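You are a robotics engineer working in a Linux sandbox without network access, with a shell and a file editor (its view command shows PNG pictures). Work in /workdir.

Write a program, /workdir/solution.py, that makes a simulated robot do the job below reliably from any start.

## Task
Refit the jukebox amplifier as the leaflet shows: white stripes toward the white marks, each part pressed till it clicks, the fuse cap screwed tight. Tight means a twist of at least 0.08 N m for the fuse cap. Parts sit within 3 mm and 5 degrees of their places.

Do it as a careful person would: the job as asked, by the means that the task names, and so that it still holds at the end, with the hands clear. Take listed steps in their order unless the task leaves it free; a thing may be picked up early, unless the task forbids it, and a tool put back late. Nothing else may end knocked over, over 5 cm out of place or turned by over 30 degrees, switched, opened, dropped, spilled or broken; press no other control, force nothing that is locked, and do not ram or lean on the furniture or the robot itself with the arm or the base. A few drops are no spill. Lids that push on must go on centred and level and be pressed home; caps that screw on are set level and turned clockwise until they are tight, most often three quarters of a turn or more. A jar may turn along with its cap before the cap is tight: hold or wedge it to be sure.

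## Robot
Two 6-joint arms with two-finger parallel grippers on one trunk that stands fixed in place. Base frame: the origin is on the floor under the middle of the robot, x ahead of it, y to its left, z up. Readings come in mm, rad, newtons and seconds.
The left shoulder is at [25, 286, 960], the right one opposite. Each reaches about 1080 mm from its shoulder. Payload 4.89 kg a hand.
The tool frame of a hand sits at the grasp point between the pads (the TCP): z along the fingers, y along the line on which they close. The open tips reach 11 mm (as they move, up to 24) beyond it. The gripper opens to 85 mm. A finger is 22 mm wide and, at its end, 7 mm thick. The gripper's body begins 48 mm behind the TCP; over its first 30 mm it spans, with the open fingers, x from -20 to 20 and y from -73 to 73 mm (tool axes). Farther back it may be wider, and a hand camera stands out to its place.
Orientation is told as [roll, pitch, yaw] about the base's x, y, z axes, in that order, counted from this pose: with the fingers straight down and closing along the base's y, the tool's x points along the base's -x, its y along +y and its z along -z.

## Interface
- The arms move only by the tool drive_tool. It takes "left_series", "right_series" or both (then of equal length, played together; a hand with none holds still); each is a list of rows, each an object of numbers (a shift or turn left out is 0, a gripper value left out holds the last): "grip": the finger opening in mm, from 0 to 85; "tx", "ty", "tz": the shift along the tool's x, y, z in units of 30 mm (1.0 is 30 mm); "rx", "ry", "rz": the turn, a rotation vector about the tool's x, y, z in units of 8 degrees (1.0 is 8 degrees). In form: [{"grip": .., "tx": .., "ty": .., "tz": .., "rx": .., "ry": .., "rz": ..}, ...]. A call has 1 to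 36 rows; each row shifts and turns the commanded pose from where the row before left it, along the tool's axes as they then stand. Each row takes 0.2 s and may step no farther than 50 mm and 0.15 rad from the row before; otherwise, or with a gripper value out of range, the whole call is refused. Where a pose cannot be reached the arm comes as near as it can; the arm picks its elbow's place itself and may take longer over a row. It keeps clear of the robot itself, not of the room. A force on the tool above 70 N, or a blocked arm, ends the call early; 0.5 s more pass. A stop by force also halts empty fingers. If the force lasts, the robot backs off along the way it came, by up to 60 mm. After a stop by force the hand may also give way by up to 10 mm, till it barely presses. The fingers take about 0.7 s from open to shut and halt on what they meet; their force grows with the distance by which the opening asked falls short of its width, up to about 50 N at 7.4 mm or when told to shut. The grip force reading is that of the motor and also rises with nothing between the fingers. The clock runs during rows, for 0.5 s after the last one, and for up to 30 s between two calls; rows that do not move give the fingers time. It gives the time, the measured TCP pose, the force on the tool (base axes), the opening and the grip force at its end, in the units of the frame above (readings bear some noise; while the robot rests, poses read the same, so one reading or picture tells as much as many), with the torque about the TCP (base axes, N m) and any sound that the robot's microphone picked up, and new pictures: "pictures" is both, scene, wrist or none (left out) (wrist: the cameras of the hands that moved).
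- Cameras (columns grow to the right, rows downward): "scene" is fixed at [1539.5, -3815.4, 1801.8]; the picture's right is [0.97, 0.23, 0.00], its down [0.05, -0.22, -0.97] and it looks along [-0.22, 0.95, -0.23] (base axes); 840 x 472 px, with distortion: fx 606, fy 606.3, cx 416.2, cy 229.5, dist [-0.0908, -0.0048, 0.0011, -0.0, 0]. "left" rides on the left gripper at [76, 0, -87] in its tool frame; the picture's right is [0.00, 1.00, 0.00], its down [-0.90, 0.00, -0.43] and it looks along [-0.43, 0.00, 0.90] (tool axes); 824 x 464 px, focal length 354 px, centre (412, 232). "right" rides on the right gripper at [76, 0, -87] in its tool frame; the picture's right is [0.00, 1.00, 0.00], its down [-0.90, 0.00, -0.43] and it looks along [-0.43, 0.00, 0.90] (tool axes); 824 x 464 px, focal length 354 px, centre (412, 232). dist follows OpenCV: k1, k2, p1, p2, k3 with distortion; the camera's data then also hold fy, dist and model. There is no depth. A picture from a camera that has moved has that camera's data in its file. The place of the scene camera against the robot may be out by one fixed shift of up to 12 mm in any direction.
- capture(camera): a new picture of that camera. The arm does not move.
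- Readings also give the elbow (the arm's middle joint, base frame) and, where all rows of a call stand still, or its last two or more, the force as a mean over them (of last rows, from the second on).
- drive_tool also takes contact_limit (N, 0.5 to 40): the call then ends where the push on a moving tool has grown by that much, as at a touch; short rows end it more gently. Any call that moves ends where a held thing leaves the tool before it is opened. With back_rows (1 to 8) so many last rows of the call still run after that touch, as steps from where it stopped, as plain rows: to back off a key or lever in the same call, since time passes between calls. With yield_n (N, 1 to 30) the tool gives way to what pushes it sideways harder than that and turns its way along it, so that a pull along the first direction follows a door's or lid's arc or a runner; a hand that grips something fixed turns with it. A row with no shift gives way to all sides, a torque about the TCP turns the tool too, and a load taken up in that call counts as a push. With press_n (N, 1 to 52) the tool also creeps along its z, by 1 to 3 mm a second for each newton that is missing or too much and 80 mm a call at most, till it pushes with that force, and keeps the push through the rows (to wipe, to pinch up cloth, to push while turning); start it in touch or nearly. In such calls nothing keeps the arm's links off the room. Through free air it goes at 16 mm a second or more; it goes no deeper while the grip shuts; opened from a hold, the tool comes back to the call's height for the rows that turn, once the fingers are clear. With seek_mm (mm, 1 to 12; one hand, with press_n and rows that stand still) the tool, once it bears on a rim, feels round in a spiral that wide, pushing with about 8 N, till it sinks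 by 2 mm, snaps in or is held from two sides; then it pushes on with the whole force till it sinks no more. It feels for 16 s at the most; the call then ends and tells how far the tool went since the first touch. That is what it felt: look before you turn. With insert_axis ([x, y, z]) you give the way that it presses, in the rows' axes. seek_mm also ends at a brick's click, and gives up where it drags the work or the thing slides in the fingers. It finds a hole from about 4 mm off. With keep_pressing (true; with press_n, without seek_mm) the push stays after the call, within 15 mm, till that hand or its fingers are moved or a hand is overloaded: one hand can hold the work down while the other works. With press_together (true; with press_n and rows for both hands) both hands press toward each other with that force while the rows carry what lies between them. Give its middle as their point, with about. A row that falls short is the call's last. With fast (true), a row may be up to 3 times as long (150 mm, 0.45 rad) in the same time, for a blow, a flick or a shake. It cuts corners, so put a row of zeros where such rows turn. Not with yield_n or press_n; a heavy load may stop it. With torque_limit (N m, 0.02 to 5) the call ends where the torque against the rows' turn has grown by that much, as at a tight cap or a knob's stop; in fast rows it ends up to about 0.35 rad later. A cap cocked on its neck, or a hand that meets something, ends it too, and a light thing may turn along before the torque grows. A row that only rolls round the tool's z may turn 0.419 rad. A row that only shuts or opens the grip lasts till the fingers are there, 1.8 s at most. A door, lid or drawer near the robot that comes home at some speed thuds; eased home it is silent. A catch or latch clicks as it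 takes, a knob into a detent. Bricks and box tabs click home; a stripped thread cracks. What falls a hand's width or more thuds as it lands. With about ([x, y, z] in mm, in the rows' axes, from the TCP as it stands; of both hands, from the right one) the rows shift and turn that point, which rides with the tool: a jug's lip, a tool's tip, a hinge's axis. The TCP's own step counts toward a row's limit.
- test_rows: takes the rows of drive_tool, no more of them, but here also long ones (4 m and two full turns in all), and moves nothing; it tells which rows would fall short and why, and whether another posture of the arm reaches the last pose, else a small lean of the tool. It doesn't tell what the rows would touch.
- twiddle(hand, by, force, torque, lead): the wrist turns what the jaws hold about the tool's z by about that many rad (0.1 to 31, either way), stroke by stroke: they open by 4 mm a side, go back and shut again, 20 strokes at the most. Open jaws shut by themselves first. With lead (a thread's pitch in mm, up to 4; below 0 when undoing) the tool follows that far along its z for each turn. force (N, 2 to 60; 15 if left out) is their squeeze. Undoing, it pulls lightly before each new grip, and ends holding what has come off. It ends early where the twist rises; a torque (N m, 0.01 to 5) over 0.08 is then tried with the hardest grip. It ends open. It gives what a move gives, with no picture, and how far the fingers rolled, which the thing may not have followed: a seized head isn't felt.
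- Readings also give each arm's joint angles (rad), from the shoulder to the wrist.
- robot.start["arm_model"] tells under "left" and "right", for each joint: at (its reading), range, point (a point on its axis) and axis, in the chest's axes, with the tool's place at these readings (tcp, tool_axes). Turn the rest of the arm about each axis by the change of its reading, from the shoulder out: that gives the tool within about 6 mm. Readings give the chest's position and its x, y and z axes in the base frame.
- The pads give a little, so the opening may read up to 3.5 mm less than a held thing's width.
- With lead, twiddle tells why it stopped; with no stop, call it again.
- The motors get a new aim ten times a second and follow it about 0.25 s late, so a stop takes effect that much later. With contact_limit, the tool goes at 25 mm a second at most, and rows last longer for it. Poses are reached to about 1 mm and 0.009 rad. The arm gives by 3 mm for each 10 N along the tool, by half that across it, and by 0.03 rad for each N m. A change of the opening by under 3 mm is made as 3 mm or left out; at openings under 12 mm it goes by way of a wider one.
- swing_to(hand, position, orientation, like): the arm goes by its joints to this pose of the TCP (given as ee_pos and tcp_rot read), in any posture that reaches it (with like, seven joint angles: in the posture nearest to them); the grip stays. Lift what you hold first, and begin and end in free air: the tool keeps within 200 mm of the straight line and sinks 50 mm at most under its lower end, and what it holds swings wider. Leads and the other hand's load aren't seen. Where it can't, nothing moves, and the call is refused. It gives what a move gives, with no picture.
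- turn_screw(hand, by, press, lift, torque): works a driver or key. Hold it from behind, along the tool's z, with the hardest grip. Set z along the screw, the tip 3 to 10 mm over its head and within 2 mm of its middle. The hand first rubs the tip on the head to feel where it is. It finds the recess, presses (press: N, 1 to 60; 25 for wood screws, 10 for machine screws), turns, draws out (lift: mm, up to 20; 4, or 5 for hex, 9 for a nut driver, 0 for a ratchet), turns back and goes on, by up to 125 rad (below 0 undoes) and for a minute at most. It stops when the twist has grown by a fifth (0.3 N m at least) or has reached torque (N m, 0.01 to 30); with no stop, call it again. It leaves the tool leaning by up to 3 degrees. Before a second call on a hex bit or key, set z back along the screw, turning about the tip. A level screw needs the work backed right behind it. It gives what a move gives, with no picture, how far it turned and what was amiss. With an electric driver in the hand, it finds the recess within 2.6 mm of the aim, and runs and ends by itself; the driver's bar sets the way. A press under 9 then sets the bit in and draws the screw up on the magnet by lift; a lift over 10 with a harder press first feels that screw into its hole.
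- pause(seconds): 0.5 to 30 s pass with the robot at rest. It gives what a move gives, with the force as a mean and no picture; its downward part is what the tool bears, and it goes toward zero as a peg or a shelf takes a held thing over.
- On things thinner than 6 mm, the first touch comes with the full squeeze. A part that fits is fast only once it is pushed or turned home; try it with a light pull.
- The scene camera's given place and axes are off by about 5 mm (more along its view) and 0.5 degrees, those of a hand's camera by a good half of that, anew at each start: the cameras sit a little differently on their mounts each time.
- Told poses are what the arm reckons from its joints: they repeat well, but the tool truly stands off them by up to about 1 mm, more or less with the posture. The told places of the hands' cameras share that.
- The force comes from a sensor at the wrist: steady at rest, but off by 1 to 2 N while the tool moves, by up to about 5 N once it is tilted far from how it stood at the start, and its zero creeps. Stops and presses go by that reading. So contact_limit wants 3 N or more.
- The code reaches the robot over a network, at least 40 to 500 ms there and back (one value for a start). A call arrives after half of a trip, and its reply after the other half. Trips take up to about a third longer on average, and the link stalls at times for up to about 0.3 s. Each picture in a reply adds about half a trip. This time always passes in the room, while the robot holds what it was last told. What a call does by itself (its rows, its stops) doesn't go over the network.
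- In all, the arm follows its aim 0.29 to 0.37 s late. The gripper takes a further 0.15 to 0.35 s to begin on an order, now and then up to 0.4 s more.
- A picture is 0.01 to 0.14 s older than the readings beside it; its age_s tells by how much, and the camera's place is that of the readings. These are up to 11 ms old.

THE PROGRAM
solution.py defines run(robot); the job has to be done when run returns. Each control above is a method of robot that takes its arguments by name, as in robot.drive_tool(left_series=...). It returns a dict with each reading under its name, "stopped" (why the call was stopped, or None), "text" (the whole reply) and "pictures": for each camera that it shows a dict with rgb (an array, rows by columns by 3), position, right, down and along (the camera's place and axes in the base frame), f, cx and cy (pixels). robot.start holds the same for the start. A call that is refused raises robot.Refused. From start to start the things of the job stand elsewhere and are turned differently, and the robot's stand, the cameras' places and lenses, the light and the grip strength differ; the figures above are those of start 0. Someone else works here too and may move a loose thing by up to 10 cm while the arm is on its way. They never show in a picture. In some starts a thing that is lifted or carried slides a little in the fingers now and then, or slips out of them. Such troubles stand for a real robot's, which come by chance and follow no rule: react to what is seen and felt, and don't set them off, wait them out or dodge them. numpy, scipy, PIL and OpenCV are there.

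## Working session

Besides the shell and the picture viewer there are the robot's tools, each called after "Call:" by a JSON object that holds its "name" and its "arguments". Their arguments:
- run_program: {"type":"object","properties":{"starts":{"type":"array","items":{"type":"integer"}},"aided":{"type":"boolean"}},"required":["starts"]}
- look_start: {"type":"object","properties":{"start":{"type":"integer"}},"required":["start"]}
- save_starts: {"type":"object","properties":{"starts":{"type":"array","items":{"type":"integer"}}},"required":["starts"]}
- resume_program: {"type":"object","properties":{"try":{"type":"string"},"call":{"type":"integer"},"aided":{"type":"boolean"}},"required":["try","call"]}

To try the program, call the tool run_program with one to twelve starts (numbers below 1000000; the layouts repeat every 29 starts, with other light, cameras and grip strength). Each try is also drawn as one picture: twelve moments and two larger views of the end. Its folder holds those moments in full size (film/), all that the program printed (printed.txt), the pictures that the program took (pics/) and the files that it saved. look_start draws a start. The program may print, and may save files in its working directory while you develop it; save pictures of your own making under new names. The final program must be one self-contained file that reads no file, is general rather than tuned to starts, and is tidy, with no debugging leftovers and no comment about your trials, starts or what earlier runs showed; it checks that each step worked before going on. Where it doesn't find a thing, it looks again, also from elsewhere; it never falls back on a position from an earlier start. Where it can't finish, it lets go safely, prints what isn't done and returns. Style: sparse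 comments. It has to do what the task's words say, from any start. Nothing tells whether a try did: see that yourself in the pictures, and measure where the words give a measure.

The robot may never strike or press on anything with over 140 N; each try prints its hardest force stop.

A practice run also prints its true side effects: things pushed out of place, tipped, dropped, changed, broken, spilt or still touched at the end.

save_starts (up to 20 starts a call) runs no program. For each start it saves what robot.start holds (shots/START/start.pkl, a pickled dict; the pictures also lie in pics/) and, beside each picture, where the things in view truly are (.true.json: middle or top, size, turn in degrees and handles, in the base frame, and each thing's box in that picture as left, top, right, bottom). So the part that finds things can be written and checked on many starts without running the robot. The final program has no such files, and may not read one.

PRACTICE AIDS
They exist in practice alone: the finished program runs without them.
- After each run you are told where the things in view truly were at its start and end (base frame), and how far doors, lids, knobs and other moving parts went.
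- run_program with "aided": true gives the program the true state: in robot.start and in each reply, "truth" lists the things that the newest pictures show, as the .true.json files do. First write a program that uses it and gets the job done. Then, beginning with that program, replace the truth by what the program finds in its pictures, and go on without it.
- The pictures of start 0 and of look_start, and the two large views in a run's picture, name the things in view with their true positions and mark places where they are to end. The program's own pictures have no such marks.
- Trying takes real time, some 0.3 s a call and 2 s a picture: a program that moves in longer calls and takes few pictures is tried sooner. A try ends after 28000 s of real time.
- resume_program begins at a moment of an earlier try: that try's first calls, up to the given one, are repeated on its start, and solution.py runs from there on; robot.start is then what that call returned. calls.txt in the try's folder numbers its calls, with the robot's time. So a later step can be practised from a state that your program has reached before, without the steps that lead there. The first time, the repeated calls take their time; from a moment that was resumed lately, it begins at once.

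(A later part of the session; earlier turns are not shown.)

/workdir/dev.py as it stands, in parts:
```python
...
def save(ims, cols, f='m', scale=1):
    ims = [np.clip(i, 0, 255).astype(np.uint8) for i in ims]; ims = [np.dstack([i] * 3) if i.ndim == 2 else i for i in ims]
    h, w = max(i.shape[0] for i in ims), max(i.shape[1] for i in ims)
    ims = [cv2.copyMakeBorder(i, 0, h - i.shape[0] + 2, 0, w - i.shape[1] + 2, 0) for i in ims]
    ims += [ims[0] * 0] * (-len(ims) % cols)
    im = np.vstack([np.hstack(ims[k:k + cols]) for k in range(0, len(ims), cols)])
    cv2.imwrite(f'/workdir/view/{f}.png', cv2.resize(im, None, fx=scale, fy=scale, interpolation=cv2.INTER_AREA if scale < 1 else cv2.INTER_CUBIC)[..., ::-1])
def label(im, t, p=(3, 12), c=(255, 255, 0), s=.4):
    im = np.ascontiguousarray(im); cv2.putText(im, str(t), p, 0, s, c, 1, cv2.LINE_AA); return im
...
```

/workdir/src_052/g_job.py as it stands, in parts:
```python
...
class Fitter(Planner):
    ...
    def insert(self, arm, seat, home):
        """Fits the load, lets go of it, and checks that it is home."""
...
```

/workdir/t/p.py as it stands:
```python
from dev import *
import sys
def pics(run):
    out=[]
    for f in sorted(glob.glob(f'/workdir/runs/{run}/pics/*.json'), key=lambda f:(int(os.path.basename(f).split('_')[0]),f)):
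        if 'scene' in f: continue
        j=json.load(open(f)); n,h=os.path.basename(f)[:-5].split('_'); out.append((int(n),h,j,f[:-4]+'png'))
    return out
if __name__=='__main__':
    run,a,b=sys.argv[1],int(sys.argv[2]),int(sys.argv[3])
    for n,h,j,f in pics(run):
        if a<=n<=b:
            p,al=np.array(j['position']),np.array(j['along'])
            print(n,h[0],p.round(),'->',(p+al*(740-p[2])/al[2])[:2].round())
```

Call:
{"name": "run_program", "arguments": {"starts": [410,412,413,414,415,416,417,418,421,426]}}

```text
start 410: the program ran to its end; ended at 2099 s after 917 calls; force stops 0; side effects: none; picture: runs/054_start410/film.png
truly, at the start (base frame, mm): amplifier chassis middle [750.0, 117.0, 787.0], turned 133.0 degrees; cartridge fuse middle [793.0, -194.0, 750.0], turned -45.0 degrees; small valve middle [960.0, -72.0, 740.0], turned 162.0 degrees; valve shield middle [502.0, 139.0, 744.0], turned 48.0 degrees; small valve middle [616.0, -124.0, 740.0], turned 113.0 degrees; valve shield middle [560.0, 255.0, 744.0], turned -96.0 degrees; small valve middle [678.0, -214.0, 740.0], turned -4.0 degrees; valve shield middle [469.0, 277.0, 744.0], turned 116.0 degrees; capacitor middle [736.0, -205.0, 747.0], turned 7.0 degrees; tall valve middle [659.0, -90.0, 750.0], turned 178.0 degrees; output valve middle [901.0, -57.0, 746.0], turned 37.0 degrees; output valve middle [632.0, 26.0, 746.0], turned 171.0 degrees; fuse cap middle [501.0, -48.0, 742.0], turned 166.0 degrees; pilot bulb middle [560.0, -29.0, 735.0], turned 58.0 degrees; lamp cover middle [362.0, 149.0, 741.0], turned -88.0 degrees; volume knob middle [570.0, 97.0, 740.0], turned -29.0 degrees
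truly, at the end (base frame, mm): amplifier chassis middle [750.0, 117.0, 787.0], turned 134.0 degrees; small valve middle [804.0, 153.0, 811.0], turned 162.0 degrees; valve shield middle [804.0, 153.0, 815.0], turned -126.0 degrees; small valve middle [841.0, 114.0, 811.0], turned -36.0 degrees; valve shield middle [841.0, 114.0, 815.0], turned 24.0 degrees; small valve middle [879.0, 74.0, 811.0], turned 19.0 degrees; valve shield middle [879.0, 74.0, 815.0], turned -132.0 degrees; capacitor middle [701.0, 69.0, 825.0], turned 132.0 degrees; tall valve middle [823.0, 40.0, 839.0], turned 133.0 degrees; output valve middle [726.0, 142.0, 830.0], turned 133.0 degrees; output valve middle [774.0, 91.0, 830.0], turned 134.0 degrees; fuse cap middle [677.0, 202.0, 809.0], turned 48.0 degrees; lamp cover middle [762.0, 200.0, 804.0], turned -29.0 degrees; volume knob middle [717.0, 244.0, 798.0], turned 142.0 degrees
All parts are fitted.

start 412: the program ran to its end; ended at 3372 s after 1282 calls; force stops 0; side effects: none; picture: runs/054_start412/film.png
truly, at the start (base frame, mm): amplifier chassis middle [794.0, 131.0, 787.0], turned -46.0 degrees; cartridge fuse middle [828.0, -159.0, 750.0], turned -45.0 degrees; small valve middle [754.0, -40.0, 740.0], turned 110.0 degrees; valve shield middle [632.0, -10.0, 744.0], turned 173.0 degrees; small valve middle [1010.0, -65.0, 740.0], turned 125.0 degrees; valve shield middle [605.0, 325.0, 744.0], turned -84.0 degrees; small valve middle [800.0, -249.0, 740.0], turned -112.0 degrees; valve shield middle [539.0, 150.0, 744.0], turned -63.0 degrees; capacitor middle [1002.0, -161.0, 777.0], turned -25.0 degrees; tall valve middle [758.0, -186.0, 750.0], turned 74.0 degrees; output valve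 middle [939.0, -36.0, 746.0], turned 48.0 degrees; output valve middle [987.0, 31.0, 746.0], turned 65.0 degrees; fuse cap middle [685.0, -76.0, 742.0], turned 36.0 degrees; pilot bulb middle [661.0, -117.0, 735.0], turned 145.0 degrees; lamp cover middle [525.0, 52.0, 741.0], turned 167.0 degrees; volume knob middle [573.0, 259.0, 740.0], turned 179.0 degrees
truly, at the end (base frame, mm): amplifier chassis middle [794.0, 131.0, 787.0], turned -46.0 degrees; small valve middle [703.0, 134.0, 811.0], turned 116.0 degrees; valve shield middle [703.0, 134.0, 815.0], turned 143.0 degrees; small valve middle [741.0, 94.0, 811.0], turned -49.0 degrees; valve shield middle [741.0, 94.0, 815.0], turned -117.0 degrees; small valve middle [665.0, 174.0, 811.0], turned 38.0 degrees; valve shield middle [665.0, 174.0, 815.0], turned -55.0 degrees; capacitor middle [844.0, 178.0, 825.0], turned -47.0 degrees; tall valve middle [722.0, 207.0, 839.0], turned -47.0 degrees; output valve middle [818.0, 106.0, 830.0], turned -48.0 degrees; output valve middle [770.0, 157.0, 830.0], turned -46.0 degrees; fuse cap middle [867.0, 46.0, 809.0], turned -169.0 degrees; lamp cover middle [782.0, 48.0, 804.0], turned 57.0 degrees; volume knob middle [827.0, 4.0, 798.0], turned -113.0 degrees
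small valve: it is not where it was seen
capacitor: the part slipped out
capacitor: it does not show as it should between the hands
capacitor: it does not go in
capacitor: it is not where it was seen
output valve: it is not where it was seen
output valve: it has slid in the fingers
tall valve: it has slid in the fingers
All parts are fitted.

start 413: the program ran to its end; ended at 1983 s after 809 calls; force stops 0; side effects: none; picture: runs/054_start413/film.png
truly, at the start (base frame, mm): amplifier chassis middle [724.0, -18.0, 787.0], turned -45.0 degrees; cartridge fuse middle [755.0, -301.0, 750.0], turned -43.0 degrees; small valve middle [615.0, -235.0, 740.0], turned -163.0 degrees; valve shield middle [515.0, 85.0, 744.0], turned 23.0 degrees; small valve middle [790.0, -407.0, 740.0], turned -47.0 degrees; valve shield middle [577.0, 135.0, 744.0], turned -27.0 degrees; valve shield middle [533.0, -92.0, 744.0], turned -136.0 degrees; capacitor middle [896.0, -98.0, 747.0], turned 109.0 degrees; tall valve middle [704.0, -394.0, 750.0], turned -139.0 degrees; output valve middle [605.0, -162.0, 746.0], turned -176.0 degrees; output valve middle [884.0, -425.0, 746.0], turned -78.0 degrees; fuse cap middle [520.0, -190.0, 742.0], turned 44.0 degrees; pilot bulb middle [674.0, -258.0, 735.0], turned 83.0 degrees; lamp cover middle [451.0, -19.0, 741.0], turned 35.0 degrees; valve block middle [838.0, -292.0, 739.0], turned -43.0 degrees; round dog treat middle [873.0, -506.0, 736.0], turned -45.0 degrees
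truly, at the end (base frame, mm): amplifier chassis middle [724.0, -18.0, 787.0], turned -45.0 degrees; valve shield middle [672.0, -57.0, 815.0], turned -19.0 degrees; small valve middle [672.0, -57.0, 811.0], turned -165.0 degrees; valve shield middle [594.0, 21.0, 815.0], turned -46.0 degrees; valve shield middle [633.0, -18.0, 815.0], turned -35.0 degrees; capacitor middle [773.0, 30.0, 825.0], turned -45.0 degrees; tall valve middle [650.0, 56.0, 839.0], turned -45.0 degrees; output valve middle [700.0, 6.0, 830.0], turned -45.0 degrees; output valve middle [749.0, -43.0, 830.0], turned -45.0 degrees; fuse cap middle [799.0, -102.0, 809.0], turned -95.0 degrees; lamp cover middle [715.0, -102.0, 804.0], turned -47.0 degrees; volume knob middle [761.0, -145.0, 798.0], turned 74.0 degrees
valve shield: the left arm was held up
All parts are fitted.

start 414: the program ran to its end; ended at 1898 s after 853 calls; force stops 0; side effects: none; picture: runs/054_start414/film.png
truly, at the start (base frame, mm): amplifier chassis middle [717.0, 83.0, 787.0], turned -49.0 degrees; cartridge fuse middle [774.0, -232.0, 750.0], turned -45.0 degrees; small valve middle [805.0, -400.0, 740.0], turned -34.0 degrees; valve shield middle [459.0, 91.0, 744.0], turned 166.0 degrees; small valve middle [985.0, -200.0, 740.0], turned -76.0 degrees; small valve middle [691.0, -273.0, 740.0], turned -38.0 degrees; capacitor middle [773.0, -310.0, 747.0], turned -137.0 degrees; tall valve middle [940.0, -133.0, 750.0], turned 170.0 degrees; output valve middle [603.0, -130.0, 746.0], turned -77.0 degrees; output valve middle [571.0, -3.0, 746.0], turned -173.0 degrees; fuse cap middle [523.0, -89.0, 742.0], turned 165.0 degrees; pilot bulb middle [782.0, -114.0, 735.0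], turned -54.0 degrees; volume knob middle [711.0, -154.0, 740.0], turned -136.0 degrees; amplifier leaflet middle [890.0, 218.0, 863.0], turned -45.0 degrees
truly, at the end (base frame, mm): amplifier chassis middle [717.0, 83.0, 787.0], turned -49.0 degrees; small valve middle [626.0, 90.0, 811.0], turned -4.0 degrees; valve shield middle [662.0, 49.0, 815.0], turned 107.0 degrees; small valve middle [662.0, 49.0, 811.0], turned -51.0 degrees; valve shield middle [626.0, 90.0, 815.0], turned -130.0 degrees; small valve middle [590.0, 132.0, 811.0], turned -44.0 degrees; valve shield middle [590.0, 132.0, 815.0], turned 139.0 degrees; capacitor middle [768.0, 127.0, 825.0], turned -49.0 degrees; tall valve middle [648.0, 162.0, 839.0], turned -49.0 degrees; output valve middle [740.0, 56.0, 830.0], turned -49.0 degrees; output valve middle [694.0, 109.0, 830.0], turned -49.0 degrees; fuse cap middle [785.0, -6.0, 809.0], turned 36.0 degrees; lamp cover middle [701.0, 0.0, 804.0], turned -125.0 degrees; volume knob middle [743.0, -46.0, 798.0], turned 81.0 degrees
capacitor: it has slid in the fingers
All parts are fitted.

start 415: the program ran to its end; ended at 2552 s after 918 calls; force stops 0; side effects: none; picture: runs/054_start415/film.png
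truly, at the start (base frame, mm): amplifier chassis middle [706.0, 16.0, 787.0], turned -44.0 degrees; cartridge fuse middle [722.0, -265.0, 750.0], turned -45.0 degrees; small valve middle [959.0, -119.0, 740.0], turned -173.0 degrees; valve shield middle [370.0, 150.0, 744.0], turned -142.0 degrees; small valve middle [738.0, -419.0, 740.0], turned 99.0 degrees; valve shield middle [505.0, 201.0, 744.0], turned 149.0 degrees; small valve middle [663.0, -199.0, 740.0], turned 161.0 degrees; valve shield middle [325.0, 47.0, 744.0], turned -153.0 degrees; capacitor middle [680.0, -303.0, 747.0], turned -135.0 degrees; tall valve middle [897.0, -153.0, 750.0], turned 8.0 degrees; output valve middle [547.0, -200.0, 746.0], turned 71.0 degrees; output valve middle [972.0, -217.0, 746.0], turned -42.0 degrees; fuse cap middle [404.0, -20.0, 742.0], turned 66.0 degrees; pilot bulb middle [924.0, -81.0, 735.0], turned 119.0 degrees; lamp cover middle [451.0, 74.0, 741.0], turned 70.0 degrees; volume knob middle [488.0, -36.0, 740.0], turned -152.0 degrees
truly, at the end (base frame, mm): amplifier chassis middle [706.0, 16.0, 787.0], turned -44.0 degrees; small valve middle [615.0, 15.0, 811.0], turned -49.0 degrees; valve shield middle [654.0, -23.0, 815.0], turned -100.0 degrees; small valve middle [575.0, 53.0, 811.0], turned -49.0 degrees; valve shield middle [575.0, 53.0, 815.0], turned 108.0 degrees; valve shield middle [615.0, 15.0, 815.0], turned -155.0 degrees; capacitor middle [753.0, 65.0, 825.0], turned -44.0 degrees; tall valve middle [630.0, 89.0, 839.0], turned -42.0 degrees; output valve middle [681.0, 40.0, 830.0], turned -45.0 degrees; output valve middle [731.0, -8.0, 830.0], turned -44.0 degrees; fuse cap middle [783.0, -66.0, 809.0], turned -148.0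 degrees; lamp cover middle [698.0, -68.0, 804.0], turned -157.0 degrees; volume knob middle [745.0, -110.0, 798.0], turned -177.0 degrees
valve shield: it is not where it was seen
capacitor: the part slipped out
capacitor: no clear way for the right arm
All parts are fitted.

start 416: the program ran to its end; ended at 3730 s after 1459 calls; force stops 0; side effects: none; picture: runs/054_start416/film.png
truly, at the start (base frame, mm): amplifier chassis middle [751.0, 38.0, 787.0], turned -49.0 degrees; cartridge fuse middle [833.0, -217.0, 750.0], turned -56.0 degrees; small valve middle [840.0, -151.0, 740.0], turned 126.0 degrees; valve shield middle [467.0, -22.0, 744.0], turned -66.0 degrees; small valve middle [664.0, -266.0, 740.0], turned -122.0 degrees; valve shield middle [551.0, 167.0, 744.0], turned -118.0 degrees; small valve middle [881.0, -350.0, 740.0], turned -152.0 degrees; valve shield middle [434.0, 70.0, 744.0], turned -169.0 degrees; capacitor middle [839.0, -385.0, 747.0], turned -42.0 degrees; tall valve middle [700.0, -156.0, 750.0], turned 129.0 degrees; output valve middle [938.0, -397.0, 746.0], turned -46.0 degrees; output valve middle [614.0, -52.0, 746.0], turned -164.0 degrees; fuse cap middle [582.0, 297.0, 742.0], turned -100.0 degrees; pilot bulb middle [570.0, -118.0, 735.0], turned -19.0 degrees; lamp cover middle [502.0, -107.0, 741.0], turned -17.0 degrees; volume knob middle [549.0, -163.0, 740.0], turned -138.0 degrees
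truly, at the end (base frame, mm): amplifier chassis middle [751.0, 38.0, 787.0], turned -49.0 degrees; small valve middle [660.0, 45.0, 811.0], turned -43.0 degrees; valve shield middle [660.0, 45.0, 815.0], turned 50.0 degrees; small valve middle [624.0, 86.0, 811.0], turned 146.0 degrees; valve shield middle [624.0, 86.0, 815.0], turned -114.0 degrees; valve shield middle [696.0, 4.0, 815.0], turned 171.0 degrees; capacitor middle [803.0, 83.0, 825.0], turned -49.0 degrees; tall valve middle [682.0, 117.0, 839.0], turned -49.0 degrees; output valve middle [774.0, 12.0, 830.0], turned -50.0 degrees; output valve middle [728.0, 65.0, 830.0], turned -49.0 degrees; fuse cap middle [820.0, -50.0, 809.0], turned 7.0 degrees; lamp cover middle [736.0, -44.0, 804.0], turned 178.0 degrees; volume knob middle [779.0, -90.0, 798.0], turned 98.0 degrees
pilot bulb: the fingers missed it
capacitor: the part slipped out
capacitor: something is in the way
capacitor: something is in the way
capacitor: something is in the way
capacitor: it has slid in the fingers
capacitor: it does not go in
capacitor: it is not where it was seen
output valve: the fingers missed it
output valve: the fingers missed it
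output valve: the fingers missed it
output valve: it is not where it was seen
All parts are fitted.

start 417: the program ran to its end; ended at 1690 s after 503 calls; force stops 0; side effects: none; picture: runs/054_start417/film.png
truly, at the start (base frame, mm): amplifier chassis middle [647.0, -441.0, 787.0], turned -92.0 degrees; cartridge fuse middle [473.0, -648.0, 750.0], turned -90.0 degrees; small valve middle [422.0, -630.0, 740.0], turned 90.0 degrees; valve shield middle [407.0, -210.0, 744.0], turned 27.0 degrees; small valve middle [507.0, -427.0, 740.0], turned -45.0 degrees; valve shield middle [583.0, -163.0, 744.0], turned -59.0 degrees; small valve middle [408.0, -707.0, 740.0], turned -142.0 degrees; valve shield middle [492.0, -305.0, 744.0], turned 126.0 degrees; capacitor middle [446.0, -861.0, 749.0], turned -126.0 degrees; tall valve middle [761.0, -779.0, 750.0], turned 129.0 degrees; output valve middle [465.0, -510.0, 746.0], turned 67.0 degrees; output valve middle [714.0, -664.0, 746.0], turned 173.0 degrees; fuse cap middle [412.0, -329.0, 742.0], turned 88.0 degrees; pilot bulb middle [468.0, -573.0, 735.0], turned -67.0 degrees; lamp cover middle [493.0, -229.0, 741.0], turned -22.0 degrees; volume knob middle [484.0, -134.0, 740.0], turned 171.0 degrees
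truly, at the end (base frame, mm): amplifier chassis middle [647.0, -441.0, 787.0], turned -92.0 degrees; cartridge fuse middle [473.0, -648.0, 750.0], turned -90.0 degrees; small valve middle [422.0, -630.0, 740.0], turned 90.0 degrees; valve shield middle [407.0, -210.0, 744.0], turned 27.0 degrees; small valve middle [507.0, -427.0, 740.0], turned -45.0 degrees; valve shield middle [583.0, -163.0, 744.0], turned -59.0 degrees; small valve middle [408.0, -707.0, 740.0], turned -142.0 degrees; valve shield middle [492.0, -305.0, 744.0], turned 126.0 degrees; capacitor middle [446.0, -861.0, 749.0], turned -126.0 degrees; tall valve middle [761.0, -779.0, 750.0], turned 129.0 degrees; output valve middle [465.0, -510.0, 746.0], turned 67.0 degrees; output valve middle [714.0, -664.0, 746.0], turned 173.0 degrees; fuse cap middle [412.0, -329.0, 742.0], turned 88.0 degrees; pilot bulb middle [521.0, -363.0, 743.0], turned 95.0 degrees; lamp cover middle [493.0, -229.0, 741.0], turned -22.0 degrees; volume knob middle [484.0, -134.0, 740.0], turned 171.0 degrees
pilot bulb: the part slipped out
pilot bulb: none is in sight
pilot bulb: none is in sight
pilot bulb: none is in sight
pilot bulb: none is in sight
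pilot bulb: it is not where it was seen
pilot bulb: none is in sight
pilot bulb: none is in sight
pilot bulb: it is not where it was seen
pilot bulb: none is in sight
pilot bulb: none is in sight
pilot bulb: it is not where it was seen
pilot bulb: none is in sight
pilot bulb: none is in sight
pilot bulb: none is in sight
Stopped: the pilot bulb could not be fitted.
Not fitted: pilot bulb, fuse, volume knob, lamp cover, fuse cap, small valve, small valve, small valve, valve shield, valve shield, valve shield, capacitor, output valve, output valve, tall valve

start 418: the program ran to its end; ended at 2007 s after 825 calls; force stops 0; side effects: none; picture: runs/054_start418/film.png
truly, at the start (base frame, mm): amplifier chassis middle [745.0, 94.0, 787.0], turned -46.0 degrees; cartridge fuse middle [782.0, -186.0, 750.0], turned -46.0 degrees; small valve middle [768.0, -289.0, 740.0], turned -113.0 degrees; valve shield middle [407.0, 276.0, 744.0], turned 41.0 degrees; small valve middle [663.0, -167.0, 740.0], turned -42.0 degrees; valve shield middle [368.0, 154.0, 744.0], turned -93.0 degrees; small valve middle [633.0, -142.0, 740.0], turned 49.0 degrees; valve shield middle [502.0, 181.0, 744.0], turned 61.0 degrees; capacitor middle [1024.0, -134.0, 747.0], turned 22.0 degrees; tall valve middle [864.0, -341.0, 750.0], turned 57.0 degrees; output valve middle [591.0, 17.0, 746.0], turned -146.0 degrees; output valve middle [941.0, -45.0, 746.0], turned 69.0 degrees; fuse cap middle [457.0, 18.0, 742.0], turned -109.0 degrees; pilot bulb middle [500.0, -7.0, 735.0], turned 113.0 degrees; lamp cover middle [619.0, 256.0, 741.0], turned 63.0 degrees; volume knob middle [509.0, 305.0, 740.0], turned 80.0 degrees
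truly, at the end (base frame, mm): amplifier chassis middle [745.0, 94.0, 787.0], turned -46.0 degrees; small valve middle [616.0, 137.0, 811.0], turned 168.0 degrees; valve shield middle [616.0, 137.0, 815.0], turned -95.0 degrees; small valve middle [692.0, 57.0, 811.0], turned -101.0 degrees; valve shield middle [692.0, 57.0, 815.0], turned -32.0 degrees; small valve middle [654.0, 97.0, 811.0], turned -111.0 degrees; valve shield middle [654.0, 97.0, 815.0], turned -81.0 degrees; capacitor middle [794.0, 141.0, 825.0], turned -46.0 degrees; tall valve middle [673.0, 170.0, 839.0], turned -46.0 degrees; output valve middle [721.0, 120.0, 830.0], turned -47.0 degrees; output valve middle [770.0, 69.0, 830.0], turned -47.0 degrees; fuse cap middle [819.0, 9.0, 809.0], turned -41.0 degrees; lamp cover middle [734.0, 11.0, 804.0], turned 37.0 degrees; volume knob middle [779.0, -33.0, 798.0], turned 30.0 degrees
All parts are fitted.

start 421: the program ran to its end; ended at 2372 s after 980 calls; force stops 0; side effects: none; picture: runs/054_start421/film.png
truly, at the start (base frame, mm): amplifier chassis middle [663.0, 137.0, 787.0], turned 133.0 degrees; cartridge fuse middle [806.0, -260.0, 750.0], turned -49.0 degrees; small valve middle [712.0, -150.0, 740.0], turned -105.0 degrees; valve shield middle [517.0, 47.0, 744.0], turned 137.0 degrees; small valve middle [943.0, -121.0, 740.0], turned -167.0 degrees; valve shield middle [429.0, 137.0, 744.0], turned -41.0 degrees; small valve middle [634.0, -132.0, 740.0], turned 172.0 degrees; valve shield middle [599.0, -52.0, 744.0], turned 42.0 degrees; capacitor middle [731.0, -333.0, 747.0], turned 87.0 degrees; tall valve middle [802.0, -374.0, 750.0], turned 19.0 degrees; output valve middle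 [769.0, -161.0, 746.0], turned 119.0 degrees; output valve middle [835.0, -429.0, 746.0], turned 170.0 degrees; fuse cap middle [689.0, -86.0, 742.0], turned 124.0 degrees; pilot bulb middle [726.0, -273.0, 735.0], turned 38.0 degrees; volume knob middle [644.0, -233.0, 740.0], turned 61.0 degrees; amplifier leaflet middle [925.0, 183.0, 863.0], turned -45.0 degrees
truly, at the end (base frame, mm): amplifier chassis middle [663.0, 137.0, 787.0], turned 133.0 degrees; small valve middle [717.0, 173.0, 811.0], turned -41.0 degrees; valve shield middle [754.0, 132.0, 815.0], turned 97.0 degrees; small valve middle [791.0, 92.0, 811.0], turned -178.0 degrees; valve shield middle [717.0, 173.0, 815.0], turned -88.0 degrees; small valve middle [754.0, 132.0, 811.0], turned -76.0 degrees; valve shield middle [791.0, 92.0, 815.0], turned 42.0 degrees; capacitor middle [613.0, 91.0, 825.0], turned 132.0 degrees; tall valve middle [734.0, 60.0, 839.0], turned 132.0 degrees; output valve middle [687.0, 111.0, 830.0], turned 132.0 degrees; output valve middle [639.0, 163.0, 830.0], turned 132.0 degrees; fuse cap middle [592.0, 224.0, 809.0], turned 0.0 degrees
valve shield: it does not go in
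valve shield: it does not go in
valve shield: it does not go in
valve shield: it is not where it was seen
All parts are fitted.

start 426: the program ran to its end; ended at 2095 s after 917 calls; force stops 0; side effects: none; picture: runs/054_start426/film.png
truly, at the start (base frame, mm): amplifier chassis middle [707.0, -457.0, 787.0], turned -95.0 degrees; cartridge fuse middle [523.0, -698.0, 750.0], turned -90.0 degrees; small valve middle [461.0, -654.0, 740.0], turned 142.0 degrees; valve shield middle [625.0, -143.0, 744.0], turned -79.0 degrees; small valve middle [416.0, -840.0, 740.0], turned -102.0 degrees; valve shield middle [484.0, -151.0, 744.0], turned -31.0 degrees; small valve middle [458.0, -698.0, 740.0], turned 84.0 degrees; valve shield middle [709.0, -227.0, 744.0], turned 10.0 degrees; capacitor middle [460.0, -570.0, 747.0], turned -32.0 degrees; tall valve middle [885.0, -722.0, 750.0], turned 80.0 degrees; output valve middle [439.0, -334.0, 746.0], turned -102.0 degrees; output valve middle [521.0, -465.0, 746.0], turned 62.0 degrees; fuse cap middle [856.0, -195.0, 742.0], turned 168.0 degrees; pilot bulb middle [435.0, -390.0, 735.0], turned -81.0 degrees; lamp cover middle [735.0, -137.0, 741.0], turned 109.0 degrees; volume knob middle [565.0, -340.0, 740.0], turned 7.0 degrees
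truly, at the end (base frame, mm): amplifier chassis middle [707.0, -457.0, 787.0], turned -95.0 degrees; valve shield middle [653.0, -332.0, 815.0], turned 140.0 degrees; valve shield middle [644.0, -442.0, 815.0], turned 19.0 degrees; valve shield middle [649.0, -387.0, 815.0], turned -115.0 degrees; capacitor middle [776.0, -462.0, 825.0], turned -95.0 degrees; tall valve middle [716.0, -352.0, 839.0], turned -92.0 degrees; output valve middle [705.0, -491.0, 830.0], turned -95.0 degrees; output valve middle [710.0, -422.0, 830.0], turned -94.0 degrees; fuse cap middle [692.0, -568.0, 809.0], turned 72.0 degrees; lamp cover middle [637.0, -503.0, 804.0], turned -8.0 degrees; volume knob middle [634.0, -566.0, 798.0], turned -129.0 degrees
capacitor: no clear way for the left arm
output valve: no clear way for the left arm
tall valve: no place to look the part over
All parts are fitted.
```

```bash
cd /workdir; cat > t/at.py <<'EOF'
from dev import *
sys.path.insert(0,'t')
from p import pics
run=sys.argv[1]; p=np.array([float(x) for x in sys.argv[2:5]]); lo=int(sys.argv[5]); hi=int(sys.argv[6])
out=[]
for n,h,j,f in pics(run):
    d=p-j['position']; z=d@j['along']
    if z>60 and lo<=n<=hi:
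        x,y=j['cx']+j['f']*(d@j['right'])/z, j['cy']+j['f']*(d@j['down'])/z
        if 30<x<794 and 30<y<300: out.append((z,n,h,f,x,y))
ims=[]
for z,n,h,f,x,y in sorted(sorted(out)[:24],key=lambda o:o[1]):
    k=z/354*4; im=cv2.warpAffine(cv2.imread(f)[...,::-1],np.array([[k,0,105-k*x],[0,k,105-k*y]]),(210,210),flags=cv2.INTER_CUBIC)
    ims.append(label(im,f'{n}{h[0]} {z:.0f}'))
save(ims,6)
EOF
./py t/at.py 054_start417 521 -363 743 55 600; grep -n "^BULB" -A4 src/b_model.py
```

```text
50:BULB = Kind('pilot bulb', ((0, 3), (7, 3), (7, 5), (22, 5), (26, 3)), ((7, 'brass'), (26, 'cream')), 14)
51-FUSE = Kind('fuse', ((0, 3), (32, 3)), ((32, 'steel'),), 21, rings=((6, 3), (26, 3)))
52-KNOB = Kind('volume knob', ((0, 15), (20, 15)), ((20, 'cream'),), 3, dark=(0, 2), flat=True)
53-COVER = Kind('lamp cover', ((0, 11), (30, 11), (35, 9), (37, 4)), ((37, 'red'),), 15)
54-FUSE_CAP = Kind('fuse cap', ((0, 12.5), (25, 12.5)), ((25, 'black'),), 10, rings=((0, 8),), dark=(0, 5), flat=True)
```

View /workdir/view/m.png

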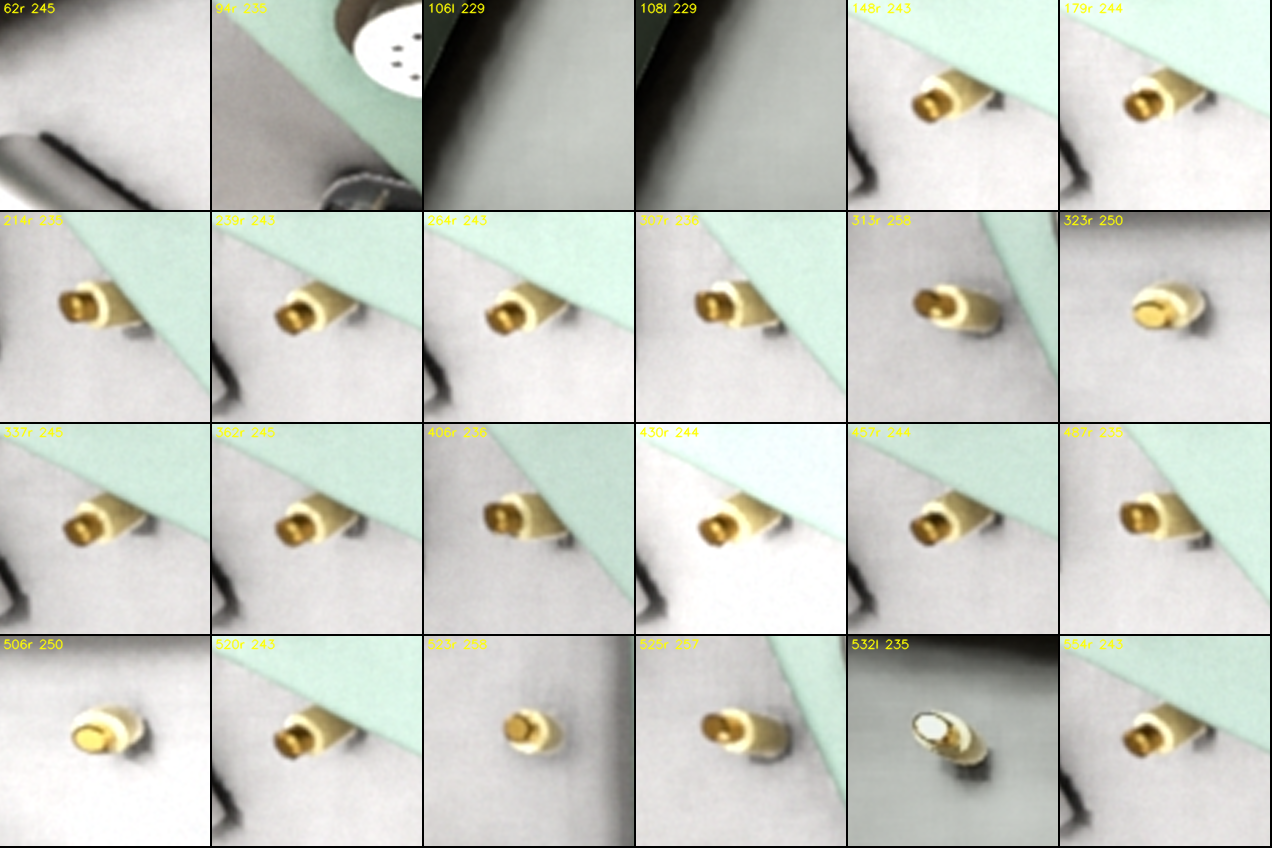

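```bash
cd /workdir && cat src/d3_scene.py; sed -n 1,116p src/g_job.py
```

```text
# ---------------------------------------------------------------- the scene

CLUTTER_TOP = 26
LIKELY = 0.3    # the rating from which a part counts as seen


def rectangle(x, y, half_x, half_y):
    outside = np.maximum(np.abs(x) - half_x, np.abs(y) - half_y)
    return (outside < 0) * (outside > -40) - 1.0 * ((outside > 0) & (outside < 25))


def footprint(kind, upright):
    """The pattern, in the layers of Scene.layers, of a part that rests at the origin with its top toward x."""
    def pattern(x, y):
        z, step = x + kind.length / 2, np.hypot(x[0, 1] - x[0, 0], y[0, 1] - y[0, 0])
        depth = np.minimum(kind.radius(z) - np.abs(y), kind.length / 2 - np.abs(x))
        if upright:
            depth = kind.girth - np.hypot(x, y)
        gx, gy = slope(np.clip(np.float32(depth / step), -0.7, 0.7))
        edges = np.array([gx * gx - gy * gy, 2 * gx * gy]) * (z > kind.pins - 8 * upright - 2)
        zones = np.array([(depth > 0) & (kind.zone(z) == k) for k in range(len(kind.zones))])
        zones = zones / zones.sum((1, 2), keepdims=True) ** 0.5
        ring = (depth < -3) & (depth > -9)
        return [0.25 * ring / ring.sum(), *(1.5 * edges / np.hypot(*edges).sum()), *(zones / zones.sum())]
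    return pattern


def lying(kind, place):
    """The pose of a part that lies with its middle over place, its top toward that frame's x."""
    return place @ shift(z=kind.girth) @ turn(y=np.pi / 2) @ shift(z=-kind.length / 2)


def overlap(a, b):
    return gap_to_balls(a.balls(), b.balls()) < -0.6 * min(a.kind.girth, b.kind.girth)


class Scene:
    """What is known of the table and the things on it."""

    def __init__(self):
        self.table, self.chassis, self.block = USUAL_TABLE, None, None
        self.grid = self.bare = self.top = self.clutter = None
        self.leaflets, self.parts, self.fitted = [], [], []
        self.doubted = []       # parts that could not be picked up
        self.bumps = []         # places where the fingers met something
        self.astray = False     # whether the next part may have been left in its seat or dropped

    def bench(self):
        """The chassis frame, turned so that its y points away from the robot."""
        return self.chassis @ turn(z=np.pi * (self.chassis[:2, 1] @ self.chassis[:2, 3] < 0))

    def wanted(self, kind):
        return sum(seat.kind is kind for seat in JOB if seat not in self.fitted)

    def found(self, kind):
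        return [part for part in self.parts if part.kind is kind]

    def seated(self, seat):
        return Part(seat.kind, self.chassis @ seat.pose(), (seat.mouth - seat.z) * (seat.kind in (BULB, FUSE)))

    def next_seat(self):
        return JOB[len(self.fitted)]

    def in_seat(self, part):
        return norm(part.centre - self.seated(self.next_seat()).centre) < 10

    # What stands in the way

    def platforms(self):
        """The chassis box and the valve block."""
        boxes = ((self.chassis, (150, 95, DECK / 2)), (self.block, (93, 85.5, BLOCK_TOP / 2)))
        return [Solid(pose @ shift(z=half[2]), half) for pose, half in boxes if pose is not None]

    def furniture(self):
        if self.grid is None:
            return [Solid(shift(900, 0, self.table), (650, 1500, 268))]
        solids = deck_solids(self.chassis) + [s for pose in self.leaflets for s in leaflet_solids(pose)]
        return self.platforms() + solids + solids_of(map(self.seated, self.fitted))

    def loose_gaps(self, balls, ignore=()):
        gaps = gap_to_solids(balls, solids_of(part for part in self.parts if part not in ignore))
        if self.clutter is None:
            return gaps
        aside = sample(self.clutter, self.grid.cells(balls[..., :3]))
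        above = balls[..., 2] - self.table - CLUTTER_TOP
        away = np.where((aside > 0) & (above > 0), np.hypot(aside, above), np.maximum(aside, above))
        return np.minimum(gaps, (away - balls[..., 3]).min(-1))

    def in_sight(self, eyes, point):
        """Whether no furniture stands between each eye and the point."""
        steps = np.arange(18, 300, 8)
        ray = point + unit(eyes - point)[..., None, :] * steps[:, None]
        beyond = steps > norm(eyes - point, axis=-1)[..., None]
        return gap_to_solids(np.concatenate([ray, -1000.0 * beyond[..., None]], -1), self.furniture(), 3) > 2

    # The map

    def covered(self, solids, margin):
        mask = np.zeros(self.grid.shape, np.uint8)
        for solid in solids:
            cv2.fillConvexPoly(mask, cv2.convexHull(np.int32(self.grid.cells(solid.points()) + 0.5)), 1)
        return cv2.dilate(mask, disc(margin / self.grid.step)) > 0

    def distance_from(self, mask):
        return np.float32(ndimage.distance_transform_edt(~mask) * self.grid.step)

    def map_clutter(self):
        """Notes how far each cell lies from things on the table that are neither parts nor furniture."""
        known = self.covered(self.furniture(), 10) | self.covered(solids_of(self.parts), 4)
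        things = cv2.morphologyEx(np.uint8(self.top & ~self.bare & ~known), cv2.MORPH_OPEN, disc(3)) > 0
        self.clutter = self.distance_from(things) - self.distance_from(~things) + 1

    def bare_pixels(self, view):
        """The plain patches of a picture that lie on what is known to be bare table."""
        patch = view.flatten(view.plain, self.grid, 0, cv2.INTER_NEAREST).ravel()
        count = view.plain.max() + 1
        good = np.bincount(patch, self.bare.ravel(), count) > 0.3 * np.bincount(patch, None, count) + 80
        return good[view.plain] & (view.plain > 0)

    def lay_out(self, views, chassis):
        """Maps the bare table, the leaflets and the block round the chassis."""
        self.chassis, self.table = chassis, chassis[2, 3]
        grid = self.grid = Grid(self.bench() @ shift(100, -20), 640, 400, 2)
        agreed = np.uint8(grid.vote(views, 0, lambda view: view.plain > 0) > 0.9)
        _, patches, sizes, _ = cv2.connectedComponentsWithStats(cv2.morphologyEx(agreed, cv2.MORPH_OPEN, disc(3)))
        self.bare = (patches > 0) & (sizes[patches, 4] * grid.step ** 2 > 20000)
        if not self.bare.any():
            raise Failed('the table does not show')
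        shown = grid.vote(views, 0, lambda view: 1) > 0.5
        self.bare = shown & (grid.vote(views, 0, self.bare_pixels) > -0.9)
        sure = cv2.morphologyEx(agreed & self.bare, cv2.MORPH_OPEN, disc(3))
        self.top = cv2.fillConvexPoly(0 * sure, cv2.convexHull(cv2.findNonZero(sure)), 1) > 0

        behind = grid.y > 190
        yaws = np.arange(-12, 13, 1.5) * DEG
        match, yaw = grid.search([shown - 2.0 * self.bare], lambda x, y: rectangle(x, y, 212, 98), 260, yaws)
        self.leaflets = []
        for _ in range(2):
            self.leaflets.append(grid.peak(np.where(behind, match, -np.inf), yaw)[0])
            behind = behind & (grid.distance(self.leaflets[-1][:3, 3]) > 420)
        self.find_block(views)
        self.map_clutter()

    def find_block(self, views):
        def top(x, y):
            pattern = rectangle(x, y, 92.5, 85)
            for hole_x, hole_y, radius, _ in itertools.chain(*BLOCK_HOLES.values()):
                pattern[np.hypot(x - hole_x, y - hole_y) < radius] = -3
            return pattern / np.abs(pattern).sum()

        match, yaw = self.grid.search([self.grid.vote(views, BLOCK_TOP, wooden)], top, 160, circle(60))
        pose, _ = self.grid.peak(np.where(self.top, match, -np.inf), yaw)
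        close, yaws = Grid(pose, 180, 180, 1), np.arange(-5, 5.1, 0.5) * DEG
        pose, match = close.peak(*close.search([close.vote(views, BLOCK_TOP, wooden)], top, 130, yaws))
        if match > 0.45:
            self.block = pose

    def refresh(self, views, point):
        """Brings the map round a point up to date."""
        near, shown, bare = self.grid.distance(point) < 130, True, False
        for view in views:
            view.set_bare(self.bare_pixels(view))
            shown &= view.flatten(view.unhidden(self.furniture(), self.table), self.grid) > 0.99
            bare |= view.flatten(view.bare, self.grid) > 0
        self.bare = np.where(near, bare | self.bare & ~shown, self.bare)

    def remove(self, part):
        self.parts.remove(part)
        self.doubted, self.astray = [other for other in self.doubted if other is not part], True
        self.bare |= self.covered(part.solids(), 4)

    # The parts

    def layers(self, views, kind, level, height):
        """Maps at a height over the table: of bare table, of edges by their direction, and of a kind's materials."""
        grid, fine = self.grid, Grid(self.grid.pose, self.grid.x.max(), self.grid.y.max(), self.grid.step / 2)
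        bare, sums, total = 0, np.zeros((2 + len(kind.zones), *grid.shape), np.float32), 1e-3
        solids = [solid for solid in self.furniture() if solid.points()[:, 2].max() > self.table + level + 1]
        for view in views:
            eye = view.camera[:3, 3]
            above = float(eye[2] - self.table - height)
            weight = (above ** 2 * 300 / (grid.distance(eye) ** 2 + above ** 2) ** 1.5) ** 4
            weight *= view.flatten(view.unhidden(solids, self.table + height), grid, height)
            gx, gy = slope(view.flatten(view.tone[..., 0], fine, height))
            edges = [cv2.pyrDown(e / (gx * gx + gy * gy + 0.04 ** 2)) for e in (gx * gx - gy * gy, 2 * gx * gy)]
            tone = view.flatten(view.against_table(), grid, height)
            sums += weight * np.array(edges + [likeness(tone, name) for _, name in kind.zones])
            bare, total = np.maximum(bare, view.flatten(view.bare, grid, height) * (weight > 1e-3)), total + weight
        return [bare, *(sums[:2] / total), *(sums[2:] / total * (1 - bare))]

    def propose(self, views, kind, upright, level, where, spare=2):
        """Yields the parts that the pictures suggest, resting at a level on the cells that where marks."""
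        layers = self.layers(views, kind, level, level + (kind.length if upright else kind.girth))
        match, yaw = self.grid.search(layers, footprint(kind, upright), max(kind.length / 2, kind.girth) + 14,
                                      [0] if upright else circle(36))
        match[~where] = 0
        for _ in range(self.wanted(kind) + spare):
            place, best = self.grid.peak(match, yaw)
            if best < (0.6 if level else 1):
                break
            match[self.grid.distance(place[:3, 3]) < 0.2 * kind.length + kind.girth] = 0
            place = shift(z=level) @ place
            yield Part(kind, place if upright else lying(kind, place))

    def rate(self, views, part, sides=()):
        """Refits a resting part, either way round, in the nearest views that show it, and rates it from 0 to 1."""
        kind, points = part.kind, part.balls()[:, :3]
        views = [view for view in views
                 if view.read(view.clear, points).mean() > 0.8 and self.in_sight(view.camera[:3, 3], part.centre)]
        views = sorted(views, key=lambda view: norm(view.camera[:3, 3] - part.centre))[:3]
        if not views:
            return 0
        two_way = kind is SHIELD or part.lies and kind in (SMALL, COVER, KNOB, FUSE_CAP)
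        ways = [part.pose] + [part.turned_over()] * two_way
        spread = (3, 0.1, 1.5) if part.lies else (2.5, 0.02, 0.7)
        fits = [fit_part(kind, views, pose, spread, part.sunk) for pose in ways]
        if part.lies:
            fits += [fit_part(kind, views, frame(side * np.cross(UP, pose[:3, 2])) @ pose, (1.2, 0.06, 0.8))
                     for pose, _ in fits for side in sides]
        part.pose, edges = max(fits, key=lambda fit: fit[1] + 0.08 * right_way_round(kind, views, fit[0]))
        return edges * (0.7 if part.sunk else colour_match(part, views) ** 0.5)

    def still_there(self, view, part):
        """Rates from 0 to 1 how well one more view shows a part where it was seen."""
        view.set_bare(self.bare_pixels(view))
        pose, edges = fit_part(part.kind, [view], part.pose, (0.8, 0.012, 0.3), part.sunk)
        return edges * (0.7 if part.sunk else colour_match(Part(part.kind, pose), [view]) ** 0.5)

    def find_parts(self, views):
        """Takes stock of the parts that are not fitted yet."""
        for view in views:
            view.set_bare(self.bare_pixels(view))
        table = (self.distance_from(self.top) < 20) & ~self.bare & ~self.covered(self.furniture(), 4)
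        self.parts, passed_over = [], []

        def accept(guesses):
            rated = [(self.rate(views, part), part) for part in guesses]
            for rating, part in sorted(rated, key=lambda r: -r[0] * (r[1].kind.length * r[1].kind.girth) ** 0.25):
                if any(p.kind is part.kind and norm(p.centre - part.centre) < 8 for p in self.doubted):
                    passed_over.append(part)
                elif rating > LIKELY and part.kind in missing() and not any(overlap(part, p) for p in self.parts):
                    self.parts.append(part)

        def missing():
            return [kind for kind in KINDS if len(self.found(kind)) < self.wanted(kind)]

        home = self.seated(self.next_seat())
        if self.astray:
            accept(Part(home.kind, shift(z=z) @ home.pose, max(home.sunk - z, 0)) for z in (0, 3, 6))
        holes = [Part(kind, self.block @ shift(x, y, z), BLOCK_TOP - z) for kind in missing()
                 for x, y, _, z in BLOCK_HOLES.get(kind, ()) if self.block is not None]
        for guesses in (holes, []):
            accept(guesses + [part for kind in missing() if kind is not FUSE
                              for part in self.propose(views, kind, kind.flat, 0, table)])
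            table &= ~self.covered(solids_of(self.parts), 2)
        if not self.found(home.kind) and home.kind is not FUSE:
            accept(self.propose(views, home.kind, home.kind.flat, 0, table, 24))
        if not self.found(home.kind) and self.astray:
            accept(self.strays(views, home.kind, table))
        if not self.found(home.kind):
            self.doubted = []
            accept(passed_over)
        self.map_clutter()

    def strays(self, views, kind, table):
        """Yields guesses for a part that has fallen."""
        for view in views:
            view.bare = view.bare | cv2.morphologyEx(np.uint8(green(view) | wooden(view)), cv2.MORPH_OPEN, disc(4))
        taken = self.covered(self.furniture()[len(self.platforms()):], 4)
        tops = [(2 * box.half[2], (self.distance_from(~self.covered([box], 0)) > 12) & ~taken)
                for box in self.platforms()]
        for level, where in [(0, table)] + tops:
            for upright in (False, True) if kind in (KNOB, FUSE_CAP, COVER, SHIELD) else (False,):
                yield from self.propose(views, kind, upright, level, where, 4)


# ---------------------------------------------------------------- the job

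ATTEMPTS = 15
HARDEST_PUSH = 56


class Fitter(Planner):
    """Finds the parts, carries them from hand to hand and fits them."""

    # Looking

    def look(self, wishes, arms=None):
        """Takes a view for each (target, direction, distance, roll), with the arm that suits it best."""
        plans = []
        for wish in wishes:
            options = [(*self.lookout(arm, *wish), arm) for arm in arms or self.arms]
            plans.append(min(options, key=lambda option: option[0]))
        views = []
        for arm in self.arms:
            for pose in [pose for _, pose, chosen in plans if chosen is arm and pose is not None]:
                self.park(self.other(arm))
                self.ready(arm, 85)
                self.go(arm, pose)
                views.append(self.picture(arm))
        return views

    def bearing(self):
        return np.arctan2(*self.scene.bench()[1::-1, 1])

    def overview(self, tilt=0):
        bench = self.scene.bench()
        places = [(-260, -170), (-260, 70), (-30, 70), (-30, -170), (200, -170), (200, 70), (430, 70), (430, -170)]
        along = unit(tilt * bench[:3, 1] - UP)
        return self.look([(apply(bench, [*place, 0]), along, 400, self.bearing()) for place in places])

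    def look_at_sockets(self):
        """Near views of the deck from several sides, with each hand."""
        middle, ahead = apply(self.scene.bench(), [-30, -20, 60]), self.bearing()
        stands = ((270, 0, 0, 0), (200, 0.35, 0, 90), (190, 0.45, 90, 180), (200, 0.35, 0, -90), (170, 0.45, -90, 0))
        wishes = [(middle, lean * turn(z=ahead + side * DEG)[:3, 0] - UP, distance, ahead + roll * DEG)
                  for distance, lean, side, roll in stands]
        return [view for arm in self.arms for view in self.look(wishes, [arm])]

    def find_chassis(self, views, tilt):
        """Finds the chassis, on it the true places of both hand cameras, and round it the parts."""
        scene = self.scene = Scene()
        scene.chassis, match = spot_chassis(views, scene.table)
        if match < 0.3 or tilt:
            views += self.look([(vector(700, y, scene.table), -UP, 450, 0) for y in (-500, -170, 170, 500)])
            scene.chassis, match = spot_chassis(views, scene.table)
        views += self.overview(tilt)
        scene.lay_out(views, calibrate(views, spot_chassis(views, scene.table)[0])[0])
        chassis, sightings = calibrate(views + self.look_at_sockets(), scene.chassis)
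        if min(sightings.values()) < 4:
            raise Failed('a camera does not see the sockets')
        scene.lay_out(views, chassis)
        scene.find_parts(views)

    def survey(self, views):
        for tilt in (0, 0.3, -0.3):
            try:
                return self.find_chassis(list(views), tilt)
            except Failed as trouble:
                print(f'chassis: {trouble}')
            for arm in self.arms:
                self.park(arm)
                arm.mount[:] = 0
        raise Failed('the chassis was not found')

    def follow_chassis(self):
        """Looks whether the chassis has slid or been moved."""
        scene = self.scene
        wishes = [(apply(scene.chassis, [x, y, 60]), -UP, 220, None) for x, y in ((-65, -40), (0, 20))]
        views = self.look(wishes, [arm for arm in self.arms if not arm.load])
        chassis = refit_chassis(views, scene.chassis)
        if chassis is None and not any(arm.load for arm in self.arms):
            views += self.overview()
            chassis = refit_chassis(views, spot_chassis(views, scene.table)[0])
        if chassis is not None:
            scene.chassis = chassis

    def take_stock(self, tilt):
        scene, views = self.scene, self.overview(tilt)
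        scene.lay_out(views, scene.chassis)
        if scene.astray:
            views += self.look_closely(scene.seated(scene.next_seat()))
        scene.find_parts(views)

    def look_closely(self, part):
        """Two near views of a part, from its two ends if it lies."""
        along = unit(part.pose[:3, 2 if part.lies else 0] * [1, 1, 0])
        arm = min(self.arms, key=lambda arm: norm(part.centre - arm.chain.base))
        return self.look([(part.centre, 0.55 * side * along - UP, 175, None) for side in (-1, 1)], [arm])

    def locate(self, part):
        """Refits a resting part and its neighbours from near by, and gives its rating."""
        scene, views = self.scene, self.look_closely(part)
        scene.refresh(views, part.centre)
        rating = scene.rate(views, part, (-5, -3, 0, 3, 5))
        if rating < LIKELY:
            raise Failed('it is not where it was seen')
        for other in scene.parts:
            if other is not part and gap_to_balls(other.balls(), part.balls()) < 40:
                before = other.pose
                if scene.rate(views, other) < LIKELY:
                    other.pose = before
        scene.map_clutter()
        return rating

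    def height_of(self, part):
        """How far above home a part stands in its seat."""
        views = self.look_closely(part)
        x, score = fit_outline(part.kind, views, lambda x, _: shift(*x) @ part.pose, [0.8, 0.8, 4], part.sunk)
        if score < LIKELY:
            raise Failed('it does not stand in its place')
        return x[2]
```

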